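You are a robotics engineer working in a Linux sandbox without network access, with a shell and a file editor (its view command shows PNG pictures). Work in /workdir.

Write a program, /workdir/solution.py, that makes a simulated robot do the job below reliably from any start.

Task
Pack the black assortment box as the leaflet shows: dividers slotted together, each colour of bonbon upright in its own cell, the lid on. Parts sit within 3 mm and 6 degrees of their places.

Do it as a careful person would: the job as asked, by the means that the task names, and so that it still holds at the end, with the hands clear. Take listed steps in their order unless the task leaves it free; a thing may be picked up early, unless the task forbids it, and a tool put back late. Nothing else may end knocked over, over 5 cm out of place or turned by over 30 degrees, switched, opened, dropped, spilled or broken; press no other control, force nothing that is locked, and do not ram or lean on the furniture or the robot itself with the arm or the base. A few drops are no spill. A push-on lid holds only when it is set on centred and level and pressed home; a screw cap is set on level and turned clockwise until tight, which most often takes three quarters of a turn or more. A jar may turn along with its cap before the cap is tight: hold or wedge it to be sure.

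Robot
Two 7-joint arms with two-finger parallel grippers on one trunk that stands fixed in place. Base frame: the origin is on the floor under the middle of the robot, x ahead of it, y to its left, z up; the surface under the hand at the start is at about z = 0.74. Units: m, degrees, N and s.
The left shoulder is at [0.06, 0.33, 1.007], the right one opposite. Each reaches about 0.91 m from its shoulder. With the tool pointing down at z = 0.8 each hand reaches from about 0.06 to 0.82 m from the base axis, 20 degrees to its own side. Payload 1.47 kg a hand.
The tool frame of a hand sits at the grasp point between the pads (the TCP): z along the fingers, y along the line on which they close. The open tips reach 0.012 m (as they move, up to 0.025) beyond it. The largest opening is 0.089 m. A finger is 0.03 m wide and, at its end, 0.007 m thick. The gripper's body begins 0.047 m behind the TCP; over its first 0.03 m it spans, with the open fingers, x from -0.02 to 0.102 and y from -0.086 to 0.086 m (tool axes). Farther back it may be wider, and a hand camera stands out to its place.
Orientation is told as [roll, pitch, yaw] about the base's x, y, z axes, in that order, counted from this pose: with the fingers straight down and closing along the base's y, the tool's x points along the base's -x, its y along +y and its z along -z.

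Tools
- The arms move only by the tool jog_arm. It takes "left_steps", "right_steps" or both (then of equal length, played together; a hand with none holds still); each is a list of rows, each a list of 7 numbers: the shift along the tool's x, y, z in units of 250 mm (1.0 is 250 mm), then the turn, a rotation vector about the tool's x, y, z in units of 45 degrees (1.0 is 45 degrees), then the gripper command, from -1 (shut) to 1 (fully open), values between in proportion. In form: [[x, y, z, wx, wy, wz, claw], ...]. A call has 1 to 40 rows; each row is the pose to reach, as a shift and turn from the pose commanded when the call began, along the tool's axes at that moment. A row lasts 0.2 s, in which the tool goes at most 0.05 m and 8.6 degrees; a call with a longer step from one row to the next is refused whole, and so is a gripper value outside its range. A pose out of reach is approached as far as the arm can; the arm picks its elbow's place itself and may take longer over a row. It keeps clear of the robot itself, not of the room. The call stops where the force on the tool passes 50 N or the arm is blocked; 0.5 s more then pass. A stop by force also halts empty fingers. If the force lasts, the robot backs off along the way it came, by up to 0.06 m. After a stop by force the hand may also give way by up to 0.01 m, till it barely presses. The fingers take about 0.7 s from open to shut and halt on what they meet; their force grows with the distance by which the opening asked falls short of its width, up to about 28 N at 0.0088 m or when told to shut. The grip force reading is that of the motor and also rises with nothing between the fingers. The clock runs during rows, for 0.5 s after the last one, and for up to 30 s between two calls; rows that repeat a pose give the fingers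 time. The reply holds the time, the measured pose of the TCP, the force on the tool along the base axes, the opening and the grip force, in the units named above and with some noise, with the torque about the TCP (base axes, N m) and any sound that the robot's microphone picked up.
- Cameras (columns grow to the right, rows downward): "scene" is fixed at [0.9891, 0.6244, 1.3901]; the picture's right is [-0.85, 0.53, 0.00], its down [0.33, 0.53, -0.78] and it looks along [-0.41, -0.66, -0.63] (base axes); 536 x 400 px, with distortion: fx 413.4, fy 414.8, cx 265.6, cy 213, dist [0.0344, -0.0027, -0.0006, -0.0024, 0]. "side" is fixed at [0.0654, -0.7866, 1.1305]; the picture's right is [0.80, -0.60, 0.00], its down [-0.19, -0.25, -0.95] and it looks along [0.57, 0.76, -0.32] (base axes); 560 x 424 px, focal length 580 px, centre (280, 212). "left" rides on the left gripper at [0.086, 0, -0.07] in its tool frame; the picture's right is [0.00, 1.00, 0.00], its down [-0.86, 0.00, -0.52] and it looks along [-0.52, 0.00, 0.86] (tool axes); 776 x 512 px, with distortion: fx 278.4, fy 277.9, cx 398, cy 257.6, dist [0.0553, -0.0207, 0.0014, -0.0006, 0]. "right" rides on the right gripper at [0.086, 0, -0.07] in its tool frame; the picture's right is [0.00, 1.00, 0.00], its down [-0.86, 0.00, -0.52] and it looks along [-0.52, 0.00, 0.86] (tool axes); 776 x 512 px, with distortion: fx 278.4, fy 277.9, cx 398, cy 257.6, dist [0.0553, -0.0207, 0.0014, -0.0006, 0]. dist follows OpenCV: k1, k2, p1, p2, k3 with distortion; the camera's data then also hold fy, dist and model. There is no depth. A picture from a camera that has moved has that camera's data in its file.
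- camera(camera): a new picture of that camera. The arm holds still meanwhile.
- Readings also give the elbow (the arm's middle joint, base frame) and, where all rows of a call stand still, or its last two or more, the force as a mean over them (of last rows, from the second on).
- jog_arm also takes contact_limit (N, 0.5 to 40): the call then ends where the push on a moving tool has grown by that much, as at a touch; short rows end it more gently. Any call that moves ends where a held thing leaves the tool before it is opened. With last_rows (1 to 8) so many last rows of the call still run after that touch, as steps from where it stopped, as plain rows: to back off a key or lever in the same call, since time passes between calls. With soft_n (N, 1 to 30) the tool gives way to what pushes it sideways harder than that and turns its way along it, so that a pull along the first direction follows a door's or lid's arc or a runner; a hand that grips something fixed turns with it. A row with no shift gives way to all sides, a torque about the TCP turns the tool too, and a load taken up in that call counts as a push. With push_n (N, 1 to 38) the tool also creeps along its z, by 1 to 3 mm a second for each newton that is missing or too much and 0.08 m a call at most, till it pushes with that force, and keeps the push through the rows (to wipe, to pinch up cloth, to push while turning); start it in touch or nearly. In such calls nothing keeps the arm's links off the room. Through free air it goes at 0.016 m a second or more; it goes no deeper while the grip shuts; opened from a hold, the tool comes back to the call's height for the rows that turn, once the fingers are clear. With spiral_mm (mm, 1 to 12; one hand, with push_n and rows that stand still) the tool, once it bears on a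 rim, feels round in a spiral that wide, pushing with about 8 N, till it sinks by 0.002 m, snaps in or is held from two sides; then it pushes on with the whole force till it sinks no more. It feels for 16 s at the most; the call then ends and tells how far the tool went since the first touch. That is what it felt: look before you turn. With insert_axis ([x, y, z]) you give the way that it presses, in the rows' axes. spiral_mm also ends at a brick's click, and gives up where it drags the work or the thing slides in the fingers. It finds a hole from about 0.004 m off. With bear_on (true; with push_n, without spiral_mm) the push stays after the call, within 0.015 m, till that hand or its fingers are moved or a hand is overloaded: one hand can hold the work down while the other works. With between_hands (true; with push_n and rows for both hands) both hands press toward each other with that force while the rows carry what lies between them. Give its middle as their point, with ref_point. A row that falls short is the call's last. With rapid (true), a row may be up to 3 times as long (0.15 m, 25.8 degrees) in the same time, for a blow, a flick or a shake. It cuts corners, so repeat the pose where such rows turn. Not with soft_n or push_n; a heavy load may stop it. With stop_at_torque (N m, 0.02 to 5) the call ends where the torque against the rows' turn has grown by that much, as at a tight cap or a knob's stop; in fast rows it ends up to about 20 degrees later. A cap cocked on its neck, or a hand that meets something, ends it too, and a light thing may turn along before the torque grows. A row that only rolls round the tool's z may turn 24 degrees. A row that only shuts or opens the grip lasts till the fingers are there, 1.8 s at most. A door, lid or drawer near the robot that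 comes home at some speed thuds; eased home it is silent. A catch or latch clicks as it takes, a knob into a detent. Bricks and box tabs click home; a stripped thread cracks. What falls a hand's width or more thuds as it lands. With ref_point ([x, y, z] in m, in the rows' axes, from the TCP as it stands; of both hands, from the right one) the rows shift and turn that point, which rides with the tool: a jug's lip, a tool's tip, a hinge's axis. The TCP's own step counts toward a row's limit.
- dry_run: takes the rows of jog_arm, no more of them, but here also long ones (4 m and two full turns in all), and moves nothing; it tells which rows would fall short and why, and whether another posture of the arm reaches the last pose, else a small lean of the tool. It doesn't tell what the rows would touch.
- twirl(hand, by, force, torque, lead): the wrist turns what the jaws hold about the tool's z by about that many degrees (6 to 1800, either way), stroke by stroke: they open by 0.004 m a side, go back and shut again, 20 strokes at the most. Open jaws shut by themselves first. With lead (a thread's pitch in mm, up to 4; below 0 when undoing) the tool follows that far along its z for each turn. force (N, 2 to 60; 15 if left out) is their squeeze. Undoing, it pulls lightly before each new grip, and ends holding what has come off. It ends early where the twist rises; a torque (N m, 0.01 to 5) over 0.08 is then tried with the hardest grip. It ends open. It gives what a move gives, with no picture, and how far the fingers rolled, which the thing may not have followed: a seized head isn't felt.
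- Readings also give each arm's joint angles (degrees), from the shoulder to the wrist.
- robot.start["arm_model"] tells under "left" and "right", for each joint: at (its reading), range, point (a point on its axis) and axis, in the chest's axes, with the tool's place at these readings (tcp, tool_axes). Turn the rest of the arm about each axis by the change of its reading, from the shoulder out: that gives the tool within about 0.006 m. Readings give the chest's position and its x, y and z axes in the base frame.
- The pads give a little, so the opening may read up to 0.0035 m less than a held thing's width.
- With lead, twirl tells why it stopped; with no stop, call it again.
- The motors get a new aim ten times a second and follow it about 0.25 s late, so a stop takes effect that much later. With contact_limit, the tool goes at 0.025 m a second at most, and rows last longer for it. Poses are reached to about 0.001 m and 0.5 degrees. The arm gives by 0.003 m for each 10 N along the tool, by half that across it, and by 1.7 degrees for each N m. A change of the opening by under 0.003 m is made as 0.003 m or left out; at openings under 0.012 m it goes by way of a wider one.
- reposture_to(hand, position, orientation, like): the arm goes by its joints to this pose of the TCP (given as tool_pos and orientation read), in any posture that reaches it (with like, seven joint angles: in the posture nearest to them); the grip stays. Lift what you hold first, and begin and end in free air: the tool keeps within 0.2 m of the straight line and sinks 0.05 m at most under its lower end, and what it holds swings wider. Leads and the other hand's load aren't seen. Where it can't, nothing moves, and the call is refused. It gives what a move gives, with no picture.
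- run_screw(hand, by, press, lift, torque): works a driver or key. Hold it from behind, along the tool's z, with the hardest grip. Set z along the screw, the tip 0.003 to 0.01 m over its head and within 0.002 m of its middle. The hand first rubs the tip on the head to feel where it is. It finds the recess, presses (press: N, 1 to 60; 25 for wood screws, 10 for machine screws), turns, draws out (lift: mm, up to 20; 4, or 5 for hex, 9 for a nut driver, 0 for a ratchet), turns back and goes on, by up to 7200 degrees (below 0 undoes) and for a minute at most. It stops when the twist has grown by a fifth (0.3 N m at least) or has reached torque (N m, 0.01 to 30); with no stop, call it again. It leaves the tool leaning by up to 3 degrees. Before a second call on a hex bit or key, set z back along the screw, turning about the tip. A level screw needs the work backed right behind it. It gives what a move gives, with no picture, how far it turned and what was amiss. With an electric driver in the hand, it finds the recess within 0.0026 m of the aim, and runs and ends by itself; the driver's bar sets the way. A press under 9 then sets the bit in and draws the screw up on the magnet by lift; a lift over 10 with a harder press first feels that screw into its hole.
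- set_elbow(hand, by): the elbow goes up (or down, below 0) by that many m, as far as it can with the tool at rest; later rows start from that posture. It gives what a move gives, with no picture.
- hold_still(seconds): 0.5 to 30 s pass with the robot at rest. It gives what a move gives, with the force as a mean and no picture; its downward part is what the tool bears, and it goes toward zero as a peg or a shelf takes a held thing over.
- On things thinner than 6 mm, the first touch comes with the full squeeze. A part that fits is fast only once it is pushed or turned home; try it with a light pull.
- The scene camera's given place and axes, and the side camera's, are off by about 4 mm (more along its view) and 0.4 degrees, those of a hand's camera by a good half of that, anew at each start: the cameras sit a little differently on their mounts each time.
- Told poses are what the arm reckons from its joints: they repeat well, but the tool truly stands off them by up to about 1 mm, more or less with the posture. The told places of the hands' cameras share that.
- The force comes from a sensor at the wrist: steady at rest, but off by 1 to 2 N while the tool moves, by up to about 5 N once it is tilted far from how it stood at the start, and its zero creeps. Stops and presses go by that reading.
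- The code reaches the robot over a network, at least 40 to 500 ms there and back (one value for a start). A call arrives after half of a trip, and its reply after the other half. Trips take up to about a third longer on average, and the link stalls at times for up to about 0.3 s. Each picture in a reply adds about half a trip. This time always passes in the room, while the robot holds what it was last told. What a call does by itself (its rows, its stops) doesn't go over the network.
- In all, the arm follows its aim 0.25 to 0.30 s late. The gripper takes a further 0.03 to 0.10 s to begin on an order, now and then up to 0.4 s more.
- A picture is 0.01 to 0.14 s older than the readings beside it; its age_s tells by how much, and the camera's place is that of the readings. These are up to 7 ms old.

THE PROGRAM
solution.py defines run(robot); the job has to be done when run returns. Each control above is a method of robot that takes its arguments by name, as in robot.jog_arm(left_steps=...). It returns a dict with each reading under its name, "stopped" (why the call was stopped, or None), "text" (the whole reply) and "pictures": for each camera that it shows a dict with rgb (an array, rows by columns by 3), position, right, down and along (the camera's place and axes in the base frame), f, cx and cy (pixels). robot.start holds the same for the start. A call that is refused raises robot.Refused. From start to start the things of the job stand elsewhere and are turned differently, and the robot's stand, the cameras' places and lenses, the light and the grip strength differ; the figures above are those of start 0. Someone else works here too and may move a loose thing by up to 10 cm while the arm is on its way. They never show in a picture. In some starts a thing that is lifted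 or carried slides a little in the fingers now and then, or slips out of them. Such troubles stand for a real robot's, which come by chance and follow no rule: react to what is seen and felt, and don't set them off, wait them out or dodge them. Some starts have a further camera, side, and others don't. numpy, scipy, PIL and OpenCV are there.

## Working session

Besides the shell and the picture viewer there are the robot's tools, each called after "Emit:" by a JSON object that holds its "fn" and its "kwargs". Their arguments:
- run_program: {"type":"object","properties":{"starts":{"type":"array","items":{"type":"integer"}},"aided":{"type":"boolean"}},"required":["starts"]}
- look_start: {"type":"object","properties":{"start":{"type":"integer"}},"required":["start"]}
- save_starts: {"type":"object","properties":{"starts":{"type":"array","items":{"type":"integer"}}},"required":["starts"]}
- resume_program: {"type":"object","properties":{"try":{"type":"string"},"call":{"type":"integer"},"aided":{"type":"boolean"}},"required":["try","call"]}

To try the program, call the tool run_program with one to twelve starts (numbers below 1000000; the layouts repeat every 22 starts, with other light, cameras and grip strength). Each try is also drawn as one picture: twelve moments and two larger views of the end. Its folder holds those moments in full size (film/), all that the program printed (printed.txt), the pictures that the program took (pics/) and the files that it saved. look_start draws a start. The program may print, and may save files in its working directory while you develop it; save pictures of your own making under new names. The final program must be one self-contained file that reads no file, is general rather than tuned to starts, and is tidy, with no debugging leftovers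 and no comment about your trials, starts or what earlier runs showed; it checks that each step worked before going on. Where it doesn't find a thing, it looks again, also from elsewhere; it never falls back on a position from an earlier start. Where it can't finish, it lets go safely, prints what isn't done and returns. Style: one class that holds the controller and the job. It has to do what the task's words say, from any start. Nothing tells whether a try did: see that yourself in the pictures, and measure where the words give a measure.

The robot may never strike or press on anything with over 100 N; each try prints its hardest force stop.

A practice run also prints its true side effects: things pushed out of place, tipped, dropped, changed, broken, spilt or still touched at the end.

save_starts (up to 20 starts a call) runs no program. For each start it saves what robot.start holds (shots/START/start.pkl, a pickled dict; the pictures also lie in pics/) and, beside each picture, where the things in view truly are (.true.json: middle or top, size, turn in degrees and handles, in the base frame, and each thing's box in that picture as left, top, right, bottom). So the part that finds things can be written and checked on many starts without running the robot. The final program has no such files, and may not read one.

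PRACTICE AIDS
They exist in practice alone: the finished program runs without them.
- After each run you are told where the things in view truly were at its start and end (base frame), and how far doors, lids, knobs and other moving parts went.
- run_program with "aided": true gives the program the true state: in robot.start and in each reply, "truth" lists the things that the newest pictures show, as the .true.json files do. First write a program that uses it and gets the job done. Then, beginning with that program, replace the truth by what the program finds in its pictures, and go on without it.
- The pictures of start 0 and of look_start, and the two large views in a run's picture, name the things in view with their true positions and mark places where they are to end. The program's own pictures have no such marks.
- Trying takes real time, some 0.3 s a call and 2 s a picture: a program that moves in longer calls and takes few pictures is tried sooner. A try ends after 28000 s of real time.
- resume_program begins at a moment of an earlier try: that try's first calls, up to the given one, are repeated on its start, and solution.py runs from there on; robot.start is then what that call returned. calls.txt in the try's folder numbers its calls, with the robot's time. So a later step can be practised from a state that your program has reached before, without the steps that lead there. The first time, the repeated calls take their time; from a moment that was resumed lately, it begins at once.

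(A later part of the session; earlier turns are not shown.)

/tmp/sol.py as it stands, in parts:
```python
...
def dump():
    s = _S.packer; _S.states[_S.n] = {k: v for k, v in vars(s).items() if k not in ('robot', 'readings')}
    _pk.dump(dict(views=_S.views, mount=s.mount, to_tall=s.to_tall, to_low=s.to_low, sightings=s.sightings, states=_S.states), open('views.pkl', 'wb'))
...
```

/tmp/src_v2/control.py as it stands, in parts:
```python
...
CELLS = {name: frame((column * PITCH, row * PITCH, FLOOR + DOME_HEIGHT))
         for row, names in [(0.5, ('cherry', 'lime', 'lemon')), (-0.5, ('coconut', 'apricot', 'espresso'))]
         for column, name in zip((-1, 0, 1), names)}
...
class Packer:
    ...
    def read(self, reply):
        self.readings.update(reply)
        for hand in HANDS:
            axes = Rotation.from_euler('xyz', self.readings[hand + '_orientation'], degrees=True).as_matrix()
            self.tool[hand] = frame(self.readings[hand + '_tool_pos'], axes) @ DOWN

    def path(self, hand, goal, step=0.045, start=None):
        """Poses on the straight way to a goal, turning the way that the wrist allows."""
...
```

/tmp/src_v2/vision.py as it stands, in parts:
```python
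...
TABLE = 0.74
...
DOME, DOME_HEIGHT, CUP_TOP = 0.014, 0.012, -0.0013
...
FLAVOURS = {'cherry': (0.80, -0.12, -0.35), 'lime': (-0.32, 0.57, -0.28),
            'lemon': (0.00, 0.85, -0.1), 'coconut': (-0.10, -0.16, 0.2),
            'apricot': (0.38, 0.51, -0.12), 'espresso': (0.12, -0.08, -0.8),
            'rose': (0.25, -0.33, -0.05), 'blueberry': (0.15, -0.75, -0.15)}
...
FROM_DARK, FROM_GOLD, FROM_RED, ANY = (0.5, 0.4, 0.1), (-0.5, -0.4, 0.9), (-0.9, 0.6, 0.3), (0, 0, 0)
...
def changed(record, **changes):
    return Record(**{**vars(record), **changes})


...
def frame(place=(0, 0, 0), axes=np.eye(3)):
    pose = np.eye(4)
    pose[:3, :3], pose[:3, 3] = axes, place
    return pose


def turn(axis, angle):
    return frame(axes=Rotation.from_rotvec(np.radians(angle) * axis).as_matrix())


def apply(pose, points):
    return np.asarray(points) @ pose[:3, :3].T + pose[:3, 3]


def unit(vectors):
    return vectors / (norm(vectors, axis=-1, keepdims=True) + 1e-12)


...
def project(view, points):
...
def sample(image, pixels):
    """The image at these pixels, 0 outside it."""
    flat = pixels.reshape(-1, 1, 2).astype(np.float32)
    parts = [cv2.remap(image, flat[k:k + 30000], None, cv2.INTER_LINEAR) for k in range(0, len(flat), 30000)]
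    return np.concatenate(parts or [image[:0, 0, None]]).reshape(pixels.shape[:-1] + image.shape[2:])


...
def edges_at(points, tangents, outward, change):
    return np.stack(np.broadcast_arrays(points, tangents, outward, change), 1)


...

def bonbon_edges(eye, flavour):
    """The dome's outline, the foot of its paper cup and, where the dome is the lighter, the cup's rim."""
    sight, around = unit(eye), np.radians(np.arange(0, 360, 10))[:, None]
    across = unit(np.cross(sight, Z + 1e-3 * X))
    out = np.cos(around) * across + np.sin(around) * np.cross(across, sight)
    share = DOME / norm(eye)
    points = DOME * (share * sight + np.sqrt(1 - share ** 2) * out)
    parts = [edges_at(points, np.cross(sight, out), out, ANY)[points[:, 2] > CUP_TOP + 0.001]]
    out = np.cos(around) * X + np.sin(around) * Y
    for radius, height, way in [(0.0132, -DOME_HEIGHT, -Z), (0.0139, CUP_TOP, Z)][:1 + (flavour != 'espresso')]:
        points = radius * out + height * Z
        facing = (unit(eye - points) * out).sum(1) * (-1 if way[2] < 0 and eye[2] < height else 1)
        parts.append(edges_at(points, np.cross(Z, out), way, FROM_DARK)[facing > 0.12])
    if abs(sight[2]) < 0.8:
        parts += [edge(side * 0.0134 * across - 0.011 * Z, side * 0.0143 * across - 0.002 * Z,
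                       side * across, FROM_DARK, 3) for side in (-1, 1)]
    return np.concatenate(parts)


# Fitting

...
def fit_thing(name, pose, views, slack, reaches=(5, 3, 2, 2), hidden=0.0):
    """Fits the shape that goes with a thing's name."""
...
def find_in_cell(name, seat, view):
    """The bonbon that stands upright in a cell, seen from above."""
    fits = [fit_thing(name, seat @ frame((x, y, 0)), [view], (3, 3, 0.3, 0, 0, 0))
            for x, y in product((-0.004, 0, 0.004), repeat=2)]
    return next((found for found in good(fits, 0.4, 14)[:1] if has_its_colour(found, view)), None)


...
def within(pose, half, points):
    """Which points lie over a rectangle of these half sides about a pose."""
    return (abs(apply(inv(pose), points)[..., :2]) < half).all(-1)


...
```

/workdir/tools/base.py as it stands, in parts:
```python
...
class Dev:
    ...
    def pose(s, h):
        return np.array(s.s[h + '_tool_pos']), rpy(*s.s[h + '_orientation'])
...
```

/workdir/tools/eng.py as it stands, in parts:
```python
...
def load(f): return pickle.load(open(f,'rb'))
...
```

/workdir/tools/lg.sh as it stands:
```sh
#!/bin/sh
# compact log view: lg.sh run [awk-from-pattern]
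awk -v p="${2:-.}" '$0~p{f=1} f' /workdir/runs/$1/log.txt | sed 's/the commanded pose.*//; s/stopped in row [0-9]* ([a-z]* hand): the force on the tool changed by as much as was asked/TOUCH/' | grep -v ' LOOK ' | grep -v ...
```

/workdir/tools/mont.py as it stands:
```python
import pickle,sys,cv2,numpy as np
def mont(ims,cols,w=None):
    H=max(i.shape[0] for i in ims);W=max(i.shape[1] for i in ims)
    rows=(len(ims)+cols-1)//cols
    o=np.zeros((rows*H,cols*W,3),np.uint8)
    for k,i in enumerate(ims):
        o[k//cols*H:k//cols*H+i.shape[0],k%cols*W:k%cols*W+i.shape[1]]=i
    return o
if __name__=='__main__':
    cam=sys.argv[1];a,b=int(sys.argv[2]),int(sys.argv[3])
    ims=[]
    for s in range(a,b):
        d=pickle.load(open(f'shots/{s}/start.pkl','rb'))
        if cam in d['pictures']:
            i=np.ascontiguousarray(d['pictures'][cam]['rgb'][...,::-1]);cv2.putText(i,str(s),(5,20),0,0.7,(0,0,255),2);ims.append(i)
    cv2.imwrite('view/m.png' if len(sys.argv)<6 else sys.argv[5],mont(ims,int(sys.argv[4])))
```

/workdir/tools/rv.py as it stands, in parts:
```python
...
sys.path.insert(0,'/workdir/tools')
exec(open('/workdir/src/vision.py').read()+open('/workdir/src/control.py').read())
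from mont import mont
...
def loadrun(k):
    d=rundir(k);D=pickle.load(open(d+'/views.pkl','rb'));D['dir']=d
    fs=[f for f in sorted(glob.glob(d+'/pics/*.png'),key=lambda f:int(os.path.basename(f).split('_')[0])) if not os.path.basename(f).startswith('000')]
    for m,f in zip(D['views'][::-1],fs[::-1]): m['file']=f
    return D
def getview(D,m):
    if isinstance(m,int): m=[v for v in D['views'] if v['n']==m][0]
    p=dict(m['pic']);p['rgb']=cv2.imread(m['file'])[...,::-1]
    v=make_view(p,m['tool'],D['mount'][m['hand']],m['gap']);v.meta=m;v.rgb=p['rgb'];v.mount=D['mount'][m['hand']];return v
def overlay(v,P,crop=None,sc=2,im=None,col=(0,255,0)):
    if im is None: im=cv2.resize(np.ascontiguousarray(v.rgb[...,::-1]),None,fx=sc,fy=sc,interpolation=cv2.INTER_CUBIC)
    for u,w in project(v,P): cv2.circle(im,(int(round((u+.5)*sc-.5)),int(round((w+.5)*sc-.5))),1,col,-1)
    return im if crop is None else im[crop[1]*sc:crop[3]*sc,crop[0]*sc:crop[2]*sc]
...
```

View /workdir/runs/026_start15/film.png

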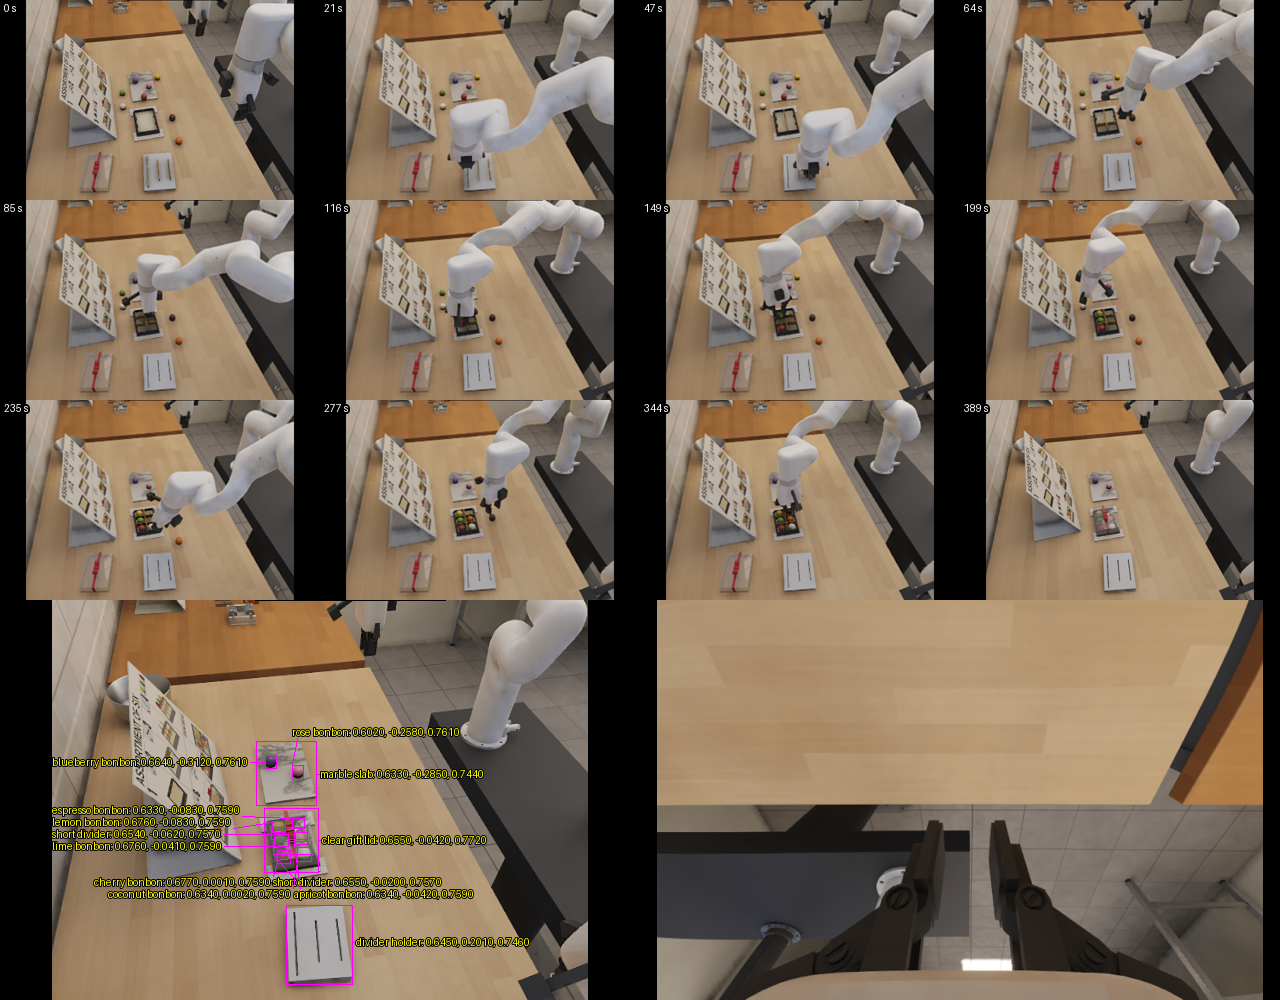

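```bash
cd /workdir; tools/lg.sh 026_start17 'PUT espresso' 185 | head -44; echo; grep -E 'CELL|nudge$|== PUT' runs/026_start15/log.txt | cut -c1-150
```

```text
== PUT espresso at call 135
   PLAN espresso [734 -70 754] lean 0 left yaw 105 tilt 24 cost 2.86 crowd 1.03 room 0.036 twist -53 spare 0.012
136 t242 take/travel l [726.4 -41.1 820.4] e[0.1 0.2 1.1]0.2 F[0.2 0.6 0.4] g43.6/0.1 q[11 28 -50]
   FIT confirm espresso [733.9 -66.9 755.4] y0.0 l0.0 d[-0.0 2.7 1.9][0.0 0.0 0.0] 0.86/25 TRUE [733 -66 753] y-43 t0
138 t245 take l [732.2 -57.5 776.6] e[0.5 0.8 0.6]0.3 F[0.1 0.9 0.0] g43.6/0.1 q[14 27 -50]
   FIT stance espresso [733.8 -66.6 753.8] y-167.8 l13.6 d[-0.2 0.3 -2.1][16.4 11.4 -166.0] 0.92/58 TRUE [733 -66 753] y-43 t0
140 t249 take/close_on/settle l [731.2 -68.8 774.5] e[-3.3 8.8 1.7]78.0 F[0.1 0.3 -0.4] g43.6/0.1 q[41 -23 83] !! left hand out of reach, approached as far as the arm can: row 16 (row 1
141 t250 take/close_on/settle l [730.1 -68.0 773.6] e[-4.4 9.6 0.8]77.1 F[0.1 0.6 -0.5] g43.6/0.0 q[41 -23 84] !! left hand out of reach, approached as far as the arm can: row 1 (row 1:
142 t251 take/close_on/settle l [729.3 -67.6 773.8] e[-5.2 10.0 1.0]76.3 F[0.4 0.6 -0.5] g43.6/0.1 q[41 -24 85] !! left hand out of reach, approached as far as the arm can: row 1 (row 1
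143 t252 take/close_on/settle l [728.2 -67.1 773.4] e[-6.3 10.5 0.6]75.4 F[0.3 0.2 -0.2] g43.6/0.1 q[42 -24 86] !! left hand out of reach, approached as far as the arm can: row 1 (row 1
144 t253 take/let_go/set_gap l [728.3 -67.0 773.4] e[0.1 0.1 0.0]0.0 F[0.3 0.4 -0.2] g43.6/0.0 q[42 -24 86]
145 t255 take/let_go l [710.2 -76.3 814.2] e[0.3 -0.0 0.7]0.2 F[0.0 0.8 -0.7] g43.6/0.1 q[48 -25 86]
   !! take failed espresso
   PLAN espresso [734 -67 754] lean 14 right yaw -137 tilt 22 cost 0.04 crowd 0.03 room 0.040 twist 26 spare 0.088
147 t265 take/travel r [714.9 -84.7 820.9] e[0.9 -0.4 0.2]0.3 F[-0.4 0.2 0.0] g43.6/0.0 q[27 -10 -42]
   FIT confirm espresso [732.9 -67.0 749.4] y-167.5 l8.9 d[-0.9 -0.3 -4.4][3.0 -3.8 0.0] 0.94/29 TRUE [733 -66 753] y-43 t0
149 t268 take r [728.0 -71.6 774.6] e[0.4 -0.2 0.2]0.3 F[-0.4 0.2 0.4] g43.6/0.0 q[26 -8 -42]
   FIT stance espresso [733.5 -66.6 752.2] y0.0 l0.0 d[-0.2 -0.6 -1.7][-16.4 -11.4 166.0] 0.77/43 TRUE [733 -66 753] y-43 t0
151 t272 take/close_on/settle r [732.0 -69.1 774.0] e[-4.1 -4.1 0.0]80.8 F[0.2 0.0 0.3] g43.6/0.1 q[33 -42 90] !! right hand out of reach, approached as far as the arm can: row 16 (row 
152 t273 take/close_on/settle r [730.4 -68.8 774.1] e[-5.7 -3.8 0.1]79.5 F[-0.2 0.1 0.0] g43.6/0.0 q[33 -41 91] !! right hand out of reach, approached as far as the arm can: row 1 (row 
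153 t274 take/close_on/settle r [729.8 -70.4 773.6] e[-6.3 -5.4 -0.4]77.6 F[-0.3 -0.1 0.1] g43.6/0.1 q[32 -41 93] !! right hand out of reach, approached as far as the arm can: row 1 (ro
154 t275 take/close_on/settle r [728.8 -70.1 774.5] e[-7.3 -5.1 0.5]76.7 F[-0.2 0.1 0.2] g43.6/0.1 q[32 -41 94] !! right hand out of reach, approached as far as the arm can: row 1 (row 
155 t276 take/let_go/set_gap r [728.8 -70.5 774.3] e[0.0 -0.4 -0.2]0.1 F[-0.1 0.3 0.1] g43.6/0.2 q[32 -41 94]
156 t277 take/let_go r [724.5 -63.9 807.3] e[-1.3 -3.8 -11.0]0.4 F[-0.2 -0.2 0.0] g43.6/0.1 q[32 -37 95] !! right hand out of reach, approached as far as the arm can: row 4 (row 4: the 
   !! take failed espresso
   PLAN espresso [733 -67 752] lean 0 right yaw -120 tilt 16 cost 0.36 crowd 0.01 room 0.036 twist 44 spare 0.056
158 t286 take/travel r [724.2 -83.5 822.1] e[0.6 0.2 0.7]0.1 F[-0.1 0.0 0.4] g43.6/0.0 q[27 -14 -58]
   FIT confirm espresso [733.5 -66.7 752.2] y0.0 l0.0 d[0.0 -0.1 0.0][0.0 -0.0 0.0] 0.87/27 TRUE [733 -66 753] y-43 t0
160 t289 take r [730.6 -72.2 773.4] e[0.0 -0.4 -0.3]0.2 F[0.3 0.1 0.1] g43.6/0.2 q[26 -12 -58]
   FIT stance espresso [733.5 -66.7 752.3] y-0.0 l0.0 d[-0.0 -0.1 -0.3][0.0 -0.0 -0.0] 0.84/54 TRUE [733 -66 753] y-43 t0
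162 t291 take/close_on/set_gap r [730.5 -72.2 773.7] e[-0.1 -0.3 0.1]0.1 F[0.1 0.2 0.4] g26.8/6.5 q[26 -12 -58]
163 t295 drop_in/carry/travel r [628.0 14.2 815.5] e[-0.2 -0.3 -0.1]0.1 F[-0.2 0.2 0.1] g26.8/6.2 q[52 -24 -15]
   HELD espresso true-thought(tool) [2.0 -0.6 -2.2] tilt 1 vs 0
   FIT refit_box box [653.9 58.1 739.8] y-90.0 l0.0 d[-0.8 -1.5 -0.2][0.0 -0.0 0.0] 0.77/126 TRUE [654 59 751] y-90 t0
165 t297 drop_in r [627.3 13.4 795.5] e[-0.1 0.5 -0.5]0.1 F[-0.3 0.1 0.0] g26.8/6.1 q[51 -23 -15]
166 t298 drop_in/let_go/set_gap r [627.2 13.3 795.3] e[-0.2 0.2 -0.6]0.1 F[-0.2 0.2 0.3] g30.4/0.1 q[51 -23 -15]
167 t299 drop_in/let_go r [616.0 6.9 838.2] e[-0.7 0.0 -0.9]0.1 F[-0.1 0.0 -0.1] g30.4/0.1 q[53 -25 -14]
168 t301 drop_in/centre_bonbons/look_down/travel r [576.5 -16.2 830.0] e[-0.1 0.2 -0.1]0.2 F[0.0 0.0 0.3] g30.4/0.1 q[57 -28 -15]
   FIT refit_box box [654.3 58.2 739.8] y-89.9 l0.0 d[0.5 0.1 -0.2][0.0 -0.0 0.0] 0.86/114 TRUE [654 59 751] y-90 t0
   FIT CELL espresso [633.7 16.7 758.0] y-89.9 l0.0 d[0.3 0.6 0.0][-0.0 0.0 0.0] 0.58/21 TRUE [633 17 759] y-74 t0
171 t309 centre_bonbons/look_down/travel l [589.7 58.4 830.0] e[0.3 0.2 -0.1]0.2 F[0.2 0.7 -0.3] g43.6/0.0 q[51 -23 26]
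   FIT refit_box box [654.5 58.8 740.3] y-89.9 l0.0 d[0.2 0.6 0.3][-0.0 -0.0 -0.0] 0.97/144 TRUE [654 59 751] y-90 t0
   FIT CELL cherry [675.8 100.2 758.5] y-89.9 l0.0 d[0.4 -0.6 0.0][-0.0 -0.0 -0.0] 0.78/32 TRUE [675 100 759] y82 t0
   FIT CELL lime [676.9 58.4 758.6] y-89.9 l0.0 d[1.4 -0.4 0.1][0.0 -0.0 -0.0] 0.85/23 TRUE [676 59 759] y-23 t0

== PUT long divider at call 9
== PUT short divider at call 24
== PUT short divider at call 38
== PUT cherry at call 54
   FIT CELL cherry [677.8 1.4 759.1] y-90.0 l0.0 d[1.8 -0.2 0.3][0.0 0.0 0.0] 1.00/36 TRUE [677 1 759] y-169 t0
== PUT lime at call 69
   FIT CELL lime [681.4 -40.2 759.3] y-90.0 l0.0 d[5.2 0.7 0.3][0.0 -0.0 -0.0] 0.97/35 TRUE [680 -40 759] y85 t0
   !! nudge
   FIT CELL lime [676.6 -40.6 759.0] y-90.0 l0.0 d[1.4 0.2 0.3][0.0 0.0 -0.0] 0.94/34 TRUE [676 -41 759] y84 t0
== PUT lemon at call 88
   FIT CELL lemon [676.9 -82.9 759.4] y-90.0 l0.0 d[0.7 0.1 0.3][0.0 -0.0 -0.0] 1.00/36 TRUE [676 -83 759] y-88 t0
== PUT coconut at call 100
   FIT CELL coconut [636.6 3.9 759.1] y-90.0 l0.0 d[3.5 2.7 0.3][0.0 0.0 -0.0] 1.00/36 TRUE [636 4 759] y100 t0
   !! nudge
   FIT CELL coconut [634.9 2.6 757.4] y-89.8 l0.0 d[2.1 1.7 0.2][0.0 0.0 -0.0] 1.00/36 TRUE [635 3 759] y100 t0
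   !! nudge
   FIT CELL coconut [633.7 1.7 757.5] y-89.9 l0.0 d[0.9 0.9 0.2][0.0 -0.0 -0.0] 1.00/36 TRUE [634 2 759] y100 t0
== PUT apricot at call 127
   FIT CELL apricot [633.7 -41.4 757.7] y-89.8 l0.0 d[0.5 -0.4 0.2][0.0 -0.0 -0.0] 1.00/36 TRUE [633 -42 759] y8 t0
== PUT espresso at call 140
   FIT CELL espresso [630.6 -81.6 759.0] y-90.0 l0.0 d[-2.5 1.6 -0.0][0.0 -0.0 -0.0] 0.64/23 TRUE [631 -82 759] y-139 t0
   !! nudge
   FIT CELL espresso [631.3 -81.7 759.1] y-89.9 l0.0 d[-1.8 1.3 -0.0][-0.0 0.0 0.0] 0.64/23 TRUE [632 -83 759] y-139 t0
   !! nudge
   FIT CELL espresso [631.4 -81.6 759.0] y-90.0 l0.0 d[-1.6 1.2 -0.0][-0.0 -0.0 0.0] 0.58/21 TRUE [632 -83 759] y-139 t0
   !! nudge
   FIT CELL espresso [631.2 -83.0 758.9] y-90.0 l0.0 d[-1.9 0.0 -0.0][0.0 -0.0 -0.0] 0.50/18 TRUE [632 -83 759] y-139 t0
   FIT CELL cherry [676.8 0.8 757.4] y-89.8 l0.0 d[1.8 0.1 0.1][-0.0 -0.0 0.0] 0.65/26 TRUE [677 1 759] y-169 t0
   FIT CELL lime [676.8 -40.9 757.5] y-89.8 l0.0 d[1.7 0.4 0.2][0.0 -0.0 -0.0] 0.93/27 TRUE [676 -41 759] y84 t0
   FIT CELL lemon [675.9 -83.0 757.5] y-89.8 l0.0 d[0.6 0.3 0.1][-0.0 0.0 0.0] 0.76/31 TRUE [676 -83 759] y-88 t0
   FIT CELL coconut [634.1 1.8 757.5] y-89.8 l0.0 d[1.1 1.2 0.1][0.0 -0.0 -0.0] 0.77/30 TRUE [634 2 759] y100 t0
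   FIT CELL apricot [633.4 -41.7 757.6] y-89.8 l0.0 d[0.2 -0.3 0.2][-0.0 -0.0 0.0] 1.00/29 TRUE [633 -42 759] y8 t0
   FIT CELL espresso [630.5 -84.1 757.4] y-89.8 l0.0 d[-2.9 -0.7 0.0][-0.0 -0.0 -0.0] 0.47/14 TRUE [632 -83 759] y-139 t0
   !! nudge
   FIT CELL cherry [676.9 1.0 758.8] y-89.9 l0.0 d[1.7 -0.3 0.1][0.0 0.0 0.0] 0.77/30 TRUE [677 1 759] y-169 t0
   FIT CELL lime [677.1 -40.7 758.8] y-89.9 l0.0 d[1.8 0.0 0.1][0.0 0.0 0.0] 0.85/23 TRUE [676 -41 759] y84 t0
   FIT CELL lemon [675.9 -82.8 758.8] y-89.9 l0.0 d[0.6 -0.1 0.1][-0.0 0.0 -0.0] 0.83/34 TRUE [676 -83 759] y-88 t0
   FIT CELL coconut [634.2 2.0 758.7] y-89.9 l0.0 d[1.0 0.8 0.1][0.0 -0.0 -0.0] 0.78/32 TRUE [634 2 759] y100 t0
   FIT CELL apricot [633.5 -41.3 758.8] y-89.9 l0.0 d[0.2 -0.6 0.2][-0.0 0.0 -0.0] 1.00/31 TRUE [633 -42 759] y8 t0
   FIT CELL espresso [632.2 -82.3 758.7] y-89.9 l0.0 d[-1.1 0.5 0.0][0.0 0.0 -0.0] 0.60/18 TRUE [633 -83 759] y-139 t0
== PUT lid at call 182
```

```bash
cd /workdir; cat > /tmp/cells.py <<'E'
import sys; sys.path.insert(0,'/workdir/tools')
exec(open('/workdir/tools/rv.py').read())
def cases(pats=('014_*','026_*')):
    out=[]
    for d in sorted(sum((glob.glob('/workdir/runs/'+p) for p in pats),[])):
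        D=loadrun(os.path.basename(d))
        for m in D['views']:
            if 'centre_bonbons' in m['who'] and 'nudge' not in m['who']:
                v=getview(D,m)
                b=fit_thing('box',m['box'],[v],(2.5,2.5,0.8,0,0,0.8),(7,4,2,2))
                T={t['name']:np.array(t['centre']) for t in m['truth']}
                tb=T.get('assortment box')
                if tb is None: continue
                for name,seat in CELLS.items():
                    t=T.get(name+' bonbon')
                    if t is None: continue
                    c=frame((*tb[:2],TABLE))@turn(Z,-90)@seat
                    if norm((t-c[:3,3])[:2])<0.012 and t[2]<0.762: out.append((os.path.basename(d),m['n'],name,v,b.pose@seat,(t-c[:3,3])[:2]))
    return out
if __name__=='__main__':
    C=cases(); pickle.dump(C,open('/tmp/cells.pkl','wb')); print(len(C))
E
python /tmp/cells.py; cat > /tmp/c2.py <<'E'
import sys; sys.path.insert(0,'/workdir/tools')
exec(open('/workdir/tools/rv.py').read())
C=pickle.load(open('/tmp/cells.pkl','rb'))
ims=[]
for name in CELLS:
    E=[];S=[];miss=0
    for d,n,nm,v,seat,off in C:
        if nm!=name: continue
        f=find_in_cell(nm,seat,v)
        if nm=='espresso':
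            u=project(v,seat[:3,3]).astype(int)
            P=f.pose if f else seat
            e=bonbon_edges((inv(P)@v.camera)[:3,3],nm)
            ims.append(overlay(v,apply(P,e[:,0]),(u[0]-42,u[1]-42,u[0]+42,u[1]+42),3))
        if not f: miss+=1; continue
        E.append((f.pose-seat)[:2,3]-off); S.append(f.share)
    E=np.array(E)*1e3
    print(name,len(E),'miss',miss,'mean',E.mean(0).round(2),'sd',E.std(0).round(2),'max',norm(E,axis=1).max().round(2),'share',np.percentile(S,[0,10,50]).round(2))
ims=[i for i in ims if i.shape==(252,252,3)][:24]
while len(ims)%6: ims.append(ims[0]*0)
cv2.imwrite('/tmp/a.png',np.concatenate([np.concatenate(ims[k:k+6],1) for k in range(0,len(ims),6)]))
E
python /tmp/c2.py
```

```text
344
cherry 79 miss 11 mean [-0.3   0.12] sd [0.38 0.48] max 1.87 share [0.42 0.5  0.73]
lime 75 miss 1 mean [0.13 0.14] sd [0.27 0.34] max 1.04 share [0.42 0.61 0.76]
lemon 58 miss 5 mean [-0.17  0.14] sd [0.45 0.32] max 1.1 share [0.47 0.66 0.78]
coconut 48 miss 2 mean [-0.03  0.05] sd [0.42 0.38] max 1.28 share [0.57 0.62 0.81]
apricot 37 miss 0 mean [-0.04  0.2 ] sd [0.51 0.37] max 1.13 share [0.66 0.78 1.  ]
espresso 27 miss 1 mean [-0.2   0.36] sd [0.76 0.49] max 2.0 share [0.47 0.56 0.64]
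```

View /tmp/a.png

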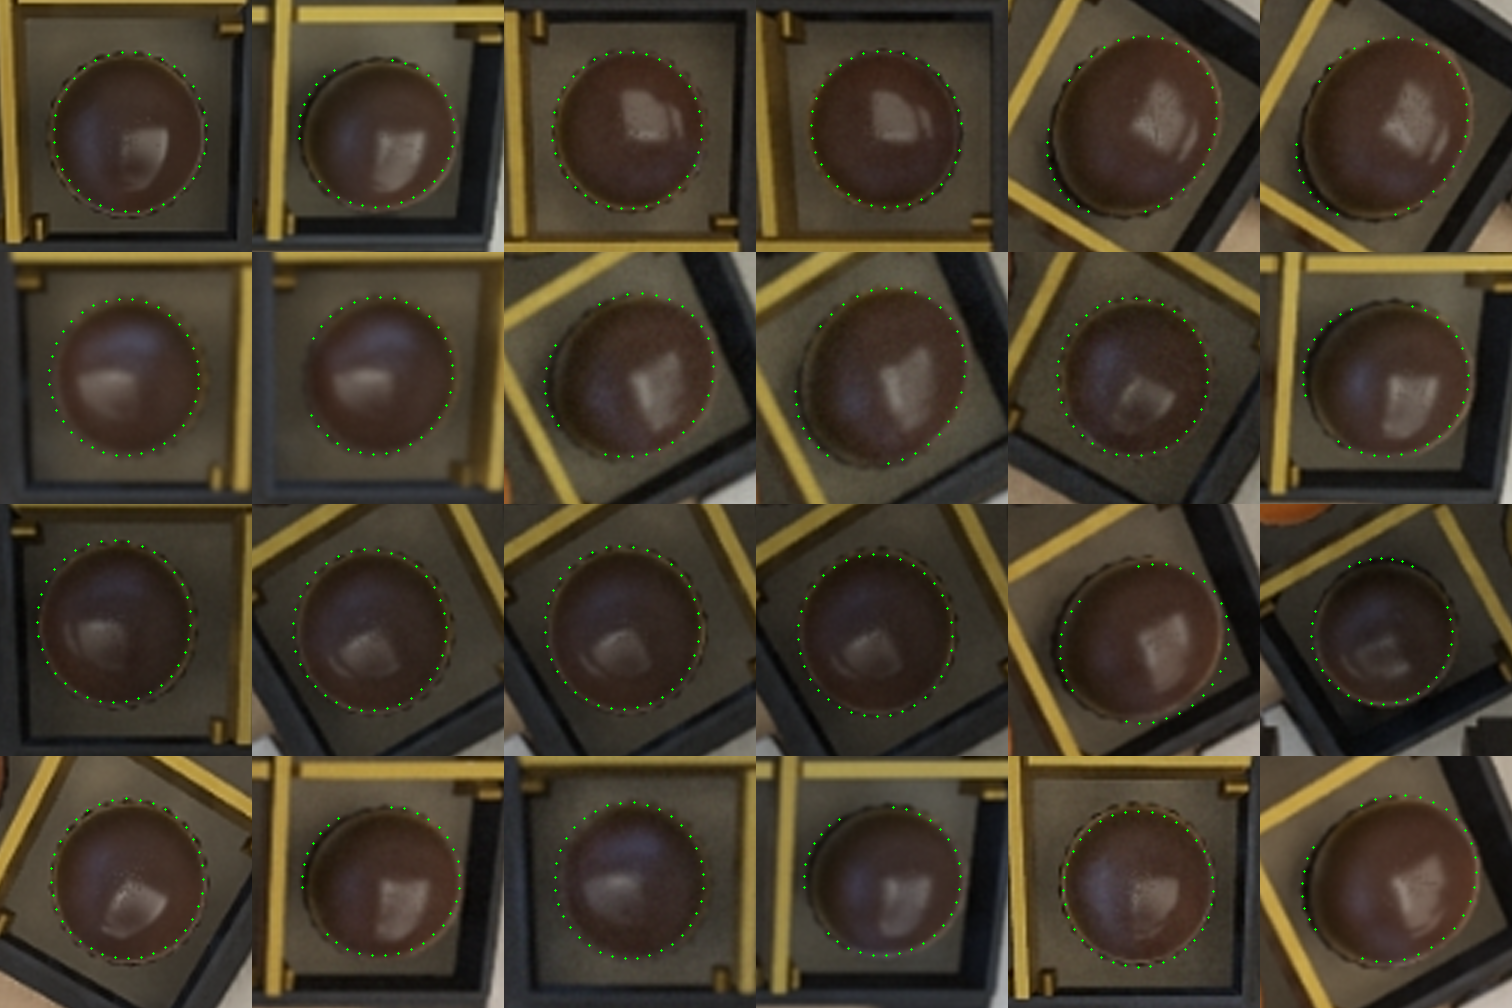

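```bash
cd /workdir; cat > /tmp/c3.py <<'E'
import sys; sys.path.insert(0,'/workdir/tools')
exec(open('/workdir/tools/rv.py').read())
C=pickle.load(open('/tmp/cells.pkl','rb'))
def mk(R,chg,foot):
    def be(eye, flavour):
        sight, around = unit(eye), np.radians(np.arange(0, 360, 10))[:, None]
        across = unit(np.cross(sight, Z + 1e-3 * X))
        out = np.cos(around) * across + np.sin(around) * np.cross(across, sight)
        share = R / norm(eye)
        points = R * (share * sight + np.sqrt(1 - share ** 2) * out)
        parts = [edges_at(points, np.cross(sight, out), out, chg)[points[:, 2] > (CUP_TOP + 0.001 if foot else -0.004)]]
        out = np.cos(around) * X + np.sin(around) * Y
        if foot:
          for radius, height, way in [(0.0132, -DOME_HEIGHT, -Z)]:
            points = radius * out + height * Z
            facing = (unit(eye - points) * out).sum(1) * (-1 if way[2] < 0 and eye[2] < height else 1)
            parts.append(edges_at(points, np.cross(Z, out), way, FROM_DARK)[facing > 0.12])
        return np.concatenate(parts)
    return be
for R in (0.014,0.0144,0.0148):
  for chg in (ANY,FROM_DARK,(0,1,0),(-0.5,1.5,0)):
    for gain in (1,2.5):
        bonbon_edges=mk(R,chg,True)
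        E=[];S=[];miss=0
        for d,n,nm,v,seat,off in C:
            if nm!='espresso': continue
            f=find_in_cell(nm,seat,changed(v,image=v.image*gain))
            if not f: miss+=1; continue
            E.append((f.pose-seat)[:2,3]-off); S.append(f.share)
        E=np.array(E)*1e3
        print(R,chg,gain,len(E),'miss',miss,'mean',E.mean(0).round(2),'sd',E.std(0).round(2),'max',norm(E,axis=1).max().round(2),'share',np.percentile(S,[0,10,50]).round(2))
E
python /tmp/c3.py
```

```text
0.014 (0, 0, 0) 1 27 miss 1 mean [-0.2   0.36] sd [0.76 0.49] max 2.0 share [0.47 0.56 0.64]
0.014 (0, 0, 0) 2.5 28 miss 0 mean [0.03 0.36] sd [0.76 0.48] max 1.48 share [0.56 0.58 0.67]
0.014 (0.5, 0.4, 0.1) 1 27 miss 1 mean [-0.13  0.44] sd [0.68 0.29] max 1.5 share [0.42 0.44 0.74]
0.014 (0.5, 0.4, 0.1) 2.5 28 miss 0 mean [0.28 0.5 ] sd [0.63 0.33] max 1.95 share [0.47 0.61 0.74]
0.014 (0, 1, 0) 1 28 miss 0 mean [-0.09  0.48] sd [0.6 0.4] max 1.51 share [0.42 0.47 0.75]
0.014 (0, 1, 0) 2.5 28 miss 0 mean [0.16 0.48] sd [0.62 0.4 ] max 1.9 share [0.5  0.6  0.76]
0.014 (-0.5, 1.5, 0) 1 28 miss 0 mean [0.02 0.48] sd [0.66 0.36] max 1.48 share [0.44 0.5  0.76]
0.014 (-0.5, 1.5, 0) 2.5 28 miss 0 mean [0.12 0.41] sd [0.59 0.4 ] max 1.78 share [0.5  0.63 0.76]
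0.0144 (0, 0, 0) 1 27 miss 1 mean [-0.07  0.45] sd [0.81 0.69] max 1.81 share [0.44 0.47 0.58]
0.0144 (0, 0, 0) 2.5 28 miss 0 mean [0.16 0.49] sd [0.88 0.61] max 1.93 share [0.44 0.52 0.62]
0.0144 (0.5, 0.4, 0.1) 1 21 miss 7 mean [0.08 0.89] sd [0.68 0.42] max 1.71 share [0.44 0.48 0.65]
0.0144 (0.5, 0.4, 0.1) 2.5 28 miss 0 mean [0.36 0.69] sd [0.81 0.65] max 2.15 share [0.44 0.5  0.65]
0.0144 (0, 1, 0) 1 25 miss 3 mean [-0.14  0.79] sd [0.77 0.43] max 1.8 share [0.42 0.44 0.64]
0.0144 (0, 1, 0) 2.5 28 miss 0 mean [0.37 0.58] sd [0.78 0.67] max 2.07 share [0.44 0.58 0.65]
0.0144 (-0.5, 1.5, 0) 1 26 miss 2 mean [-0.01  0.72] sd [0.72 0.48] max 1.71 share [0.42 0.49 0.65]
0.0144 (-0.5, 1.5, 0) 2.5 28 miss 0 mean [0.29 0.69] sd [0.7  0.62] max 1.99 share [0.47 0.58 0.7 ]
0.0148 (0, 0, 0) 1 21 miss 7 mean [0.37 0.18] sd [1.64 1.07] max 7.41 share [0.42 0.42 0.55]
0.0148 (0, 0, 0) 2.5 25 miss 3 mean [ 0.09 -0.14] sd [1.6  1.87] max 8.22 share [0.44 0.46 0.52]
0.0148 (0.5, 0.4, 0.1) 1 14 miss 14 mean [-0.09  0.96] sd [0.75 1.16] max 2.19 share [0.44 0.46 0.52]
0.0148 (0.5, 0.4, 0.1) 2.5 25 miss 3 mean [0.16 0.92] sd [1.16 0.94] max 2.47 share [0.42 0.42 0.48]
0.0148 (0, 1, 0) 1 16 miss 12 mean [0.03 1.34] sd [0.85 0.38] max 2.16 share [0.44 0.47 0.52]
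0.0148 (0, 1, 0) 2.5 23 miss 5 mean [0.08 1.25] sd [0.93 0.72] max 2.29 share [0.42 0.44 0.5 ]
0.0148 (-0.5, 1.5, 0) 1 18 miss 10 mean [-0.02  1.18] sd [0.76 0.77] max 2.14 share [0.44 0.46 0.52]
0.0148 (-0.5, 1.5, 0) 2.5 25 miss 3 mean [0.02 0.82] sd [1.09 0.99] max 2.14 share [0.42 0.44 0.5 ]
```

```bash
cd /workdir; sed -i 's/for R in (0.014,0.0144,0.0148)/for R in (0.0131,0.0134,0.0137)/' /tmp/c3.py; python /tmp/c3.py
```

```text
0.0131 (0, 0, 0) 1 28 miss 0 mean [-0.05 -0.05] sd [0.62 0.71] max 2.59 share [0.48 0.52 0.68]
0.0131 (0, 0, 0) 2.5 28 miss 0 mean [-0.23 -0.4 ] sd [0.71 1.07] max 2.67 share [0.53 0.55 0.79]
0.0131 (0.5, 0.4, 0.1) 1 28 miss 0 mean [-0.04  0.05] sd [0.47 0.44] max 1.29 share [0.53 0.57 0.68]
0.0131 (0.5, 0.4, 0.1) 2.5 28 miss 0 mean [-0.06  0.06] sd [0.47 0.43] max 1.25 share [0.58 0.64 0.89]
0.0131 (0, 1, 0) 1 28 miss 0 mean [-0.06  0.07] sd [0.48 0.46] max 1.31 share [0.52 0.61 0.74]
0.0131 (0, 1, 0) 2.5 28 miss 0 mean [-0.07  0.07] sd [0.47 0.45] max 1.26 share [0.55 0.63 0.84]
0.0131 (-0.5, 1.5, 0) 1 28 miss 0 mean [-0.09  0.04] sd [0.49 0.46] max 1.34 share [0.52 0.61 0.72]
0.0131 (-0.5, 1.5, 0) 2.5 28 miss 0 mean [-0.13 -0.01] sd [0.57 0.59] max 2.68 share [0.55 0.61 0.8 ]
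0.0134 (0, 0, 0) 1 28 miss 0 mean [-0.06  0.16] sd [0.48 0.36] max 1.65 share [0.6  0.65 0.81]
0.0134 (0, 0, 0) 2.5 28 miss 0 mean [-0.06  0.17] sd [0.48 0.37] max 1.66 share [0.6  0.69 0.83]
0.0134 (0.5, 0.4, 0.1) 1 28 miss 0 mean [-0.07  0.19] sd [0.43 0.28] max 0.94 share [0.55 0.63 0.84]
0.0134 (0.5, 0.4, 0.1) 2.5 28 miss 0 mean [-0.04  0.19] sd [0.43 0.29] max 0.99 share [0.71 0.79 0.93]
0.0134 (0, 1, 0) 1 28 miss 0 mean [-0.08  0.17] sd [0.42 0.29] max 0.97 share [0.58 0.71 0.86]
0.0134 (0, 1, 0) 2.5 28 miss 0 mean [-0.06  0.18] sd [0.42 0.3 ] max 1.03 share [0.73 0.79 0.92]
0.0134 (-0.5, 1.5, 0) 1 28 miss 0 mean [-0.07  0.16] sd [0.43 0.31] max 1.02 share [0.65 0.7  0.89]
0.0134 (-0.5, 1.5, 0) 2.5 28 miss 0 mean [-0.06  0.16] sd [0.43 0.31] max 1.05 share [0.7  0.77 0.9 ]
0.0137 (0, 0, 0) 1 28 miss 0 mean [-0.17  0.22] sd [0.57 0.39] max 1.35 share [0.44 0.58 0.69]
0.0137 (0, 0, 0) 2.5 28 miss 0 mean [-0.16  0.22] sd [0.58 0.4 ] max 1.35 share [0.58 0.61 0.7 ]
0.0137 (0.5, 0.4, 0.1) 1 28 miss 0 mean [-0.09  0.27] sd [0.54 0.3 ] max 1.34 share [0.47 0.53 0.69]
0.0137 (0.5, 0.4, 0.1) 2.5 28 miss 0 mean [-0.04  0.39] sd [0.53 0.29] max 1.47 share [0.58 0.58 0.71]
0.0137 (0, 1, 0) 1 28 miss 0 mean [-0.12  0.33] sd [0.53 0.27] max 1.19 share [0.53 0.58 0.71]
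0.0137 (0, 1, 0) 2.5 28 miss 0 mean [-0.04  0.37] sd [0.49 0.26] max 1.29 share [0.58 0.61 0.74]
0.0137 (-0.5, 1.5, 0) 1 28 miss 0 mean [-0.12  0.31] sd [0.52 0.28] max 1.51 share [0.56 0.6  0.76]
0.0137 (-0.5, 1.5, 0) 2.5 28 miss 0 mean [-0.14  0.34] sd [0.52 0.3 ] max 1.51 share [0.6  0.63 0.76]
```

```bash
cd /workdir; cat > /tmp/c4.py <<'E'
import sys; sys.path.insert(0,'/workdir/tools')
exec(open('/workdir/tools/rv.py').read())
C=pickle.load(open('/tmp/cells.pkl','rb'))
T=[]
for d in sorted(glob.glob('/workdir/runs/014_*')+glob.glob('/workdir/runs/026_*')):
    D=loadrun(os.path.basename(d))
    for m in D['views']:
        if m['who'].endswith('take') or 'survey' in m['who']:
            v=None
            for t in m['truth']:
                nm=t['name'].split()[0]
                if nm in FLAVOURS and t['tilt']<3:
                    c=np.array(t['centre'])-0.001*Z
                    if v is None: v=getview(D,m)
                    r=norm(v.camera[:3,3]-c)
                    if within(m['box'],(0.07,0.05),c) if m['box'] is not None else False: continue
                    if ('survey' in m['who'] and r<0.45 or norm(v.tool[:3,3]-c)<0.09) and sample(v.clear,project(v,c[None]))[0]>0: T.append((nm,'survey' in m['who'],changed(v,tone=None),c))
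src=open('/workdir/src/vision.py').read(); src=src[src.index('def bonbon_edges'):src.index('# Fitting')]
for R,chg in [(0.014,'ANY'),(0.0135,'ANY'),(0.0135,'FROM_DARK'),(0.0137,'FROM_DARK')]:
    exec(src.replace('share = DOME','share = %f'%R).replace('points = DOME *','points = %f *'%R).replace('out, ANY)','out, %s)'%chg))
    for far in (0,1):
      for esp in ((1,0) if chg=='ANY' else (1,)):
        E=[];S=[]
        for nm,sv,v,c in T:
            if sv!=far or (nm=='espresso')!=esp: continue
            f=fit_thing(nm,frame(c+(0.001,-0.001,0)),[v],(3,3,0.3,0,0,0),(4,3,2,2)); E.append(f.pose[:2,3]-c[:2]); S.append(f.share)
        E=np.array(E)*1e3
        print(R,chg,'far' if far else 'near','esp' if esp else 'col',len(E),'mean',E.mean(0).round(2),'sd',E.std(0).round(2),'share',np.percentile(S,[0,10,50]).round(2))
    if chg=='ANY':
        E=[];S=[];miss=0
        for d,n,nm,v,seat,off in C:
            if nm=='espresso': continue
            f=find_in_cell(nm,seat,v)
            if not f: miss+=1; continue
            E.append((f.pose-seat)[:2,3]-off); S.append(f.share)
        E=np.array(E)*1e3
        print('   cell col',len(E),'miss',miss,'mean',E.mean(0).round(2),'sd',E.std(0).round(2),'max',norm(E,axis=1).max().round(2),'share',np.percentile(S,[0,10,50]).round(2))
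E
python /tmp/c4.py
```

```text
0.014 ANY near esp 22 mean [ 0.27 -0.12] sd [0.45 0.39] share [0.49 0.69 0.84]
0.014 ANY near col 115 mean [ 0.27 -0.28] sd [0.54 0.71] share [0.28 0.67 0.84]
0.014 ANY far esp 35 mean [ 0.6  -0.12] sd [0.55 0.82] share [0.9 1.  1. ]
0.014 ANY far col 183 mean [ 0.55 -0.11] sd [0.76 0.87] share [0.44 0.67 0.87]
   cell col 297 miss 19 mean [-0.09  0.13] sd [0.43 0.39] max 1.87 share [0.42 0.59 0.78]
0.0135 ANY near esp 22 mean [ 0.22 -0.31] sd [0.48 0.66] share [0.36 0.39 0.57]
0.0135 ANY near col 115 mean [ 0.25 -0.29] sd [0.55 0.68] share [0.17 0.52 0.66]
0.0135 ANY far esp 35 mean [0.57 0.09] sd [0.53 0.79] share [0.8  0.95 1.  ]
0.0135 ANY far col 183 mean [ 0.51 -0.08] sd [0.76 0.87] share [0.44 0.65 0.81]
   cell col 293 miss 23 mean [-0.11  0.18] sd [0.62 0.69] max 4.04 share [0.4  0.45 0.53]
0.0135 FROM_DARK near esp 22 mean [ 0.22 -0.31] sd [0.48 0.66] share [0.36 0.38 0.57]
0.0135 FROM_DARK far esp 35 mean [0.57 0.1 ] sd [0.54 0.79] share [0.8  0.93 1.  ]
0.0137 FROM_DARK near esp 22 mean [ 0.22 -0.17] sd [0.53 0.51] share [0.38 0.41 0.74]
0.0137 FROM_DARK far esp 35 mean [0.57 0.  ] sd [0.54 0.8 ] share [0.88 0.97 1.  ]
```

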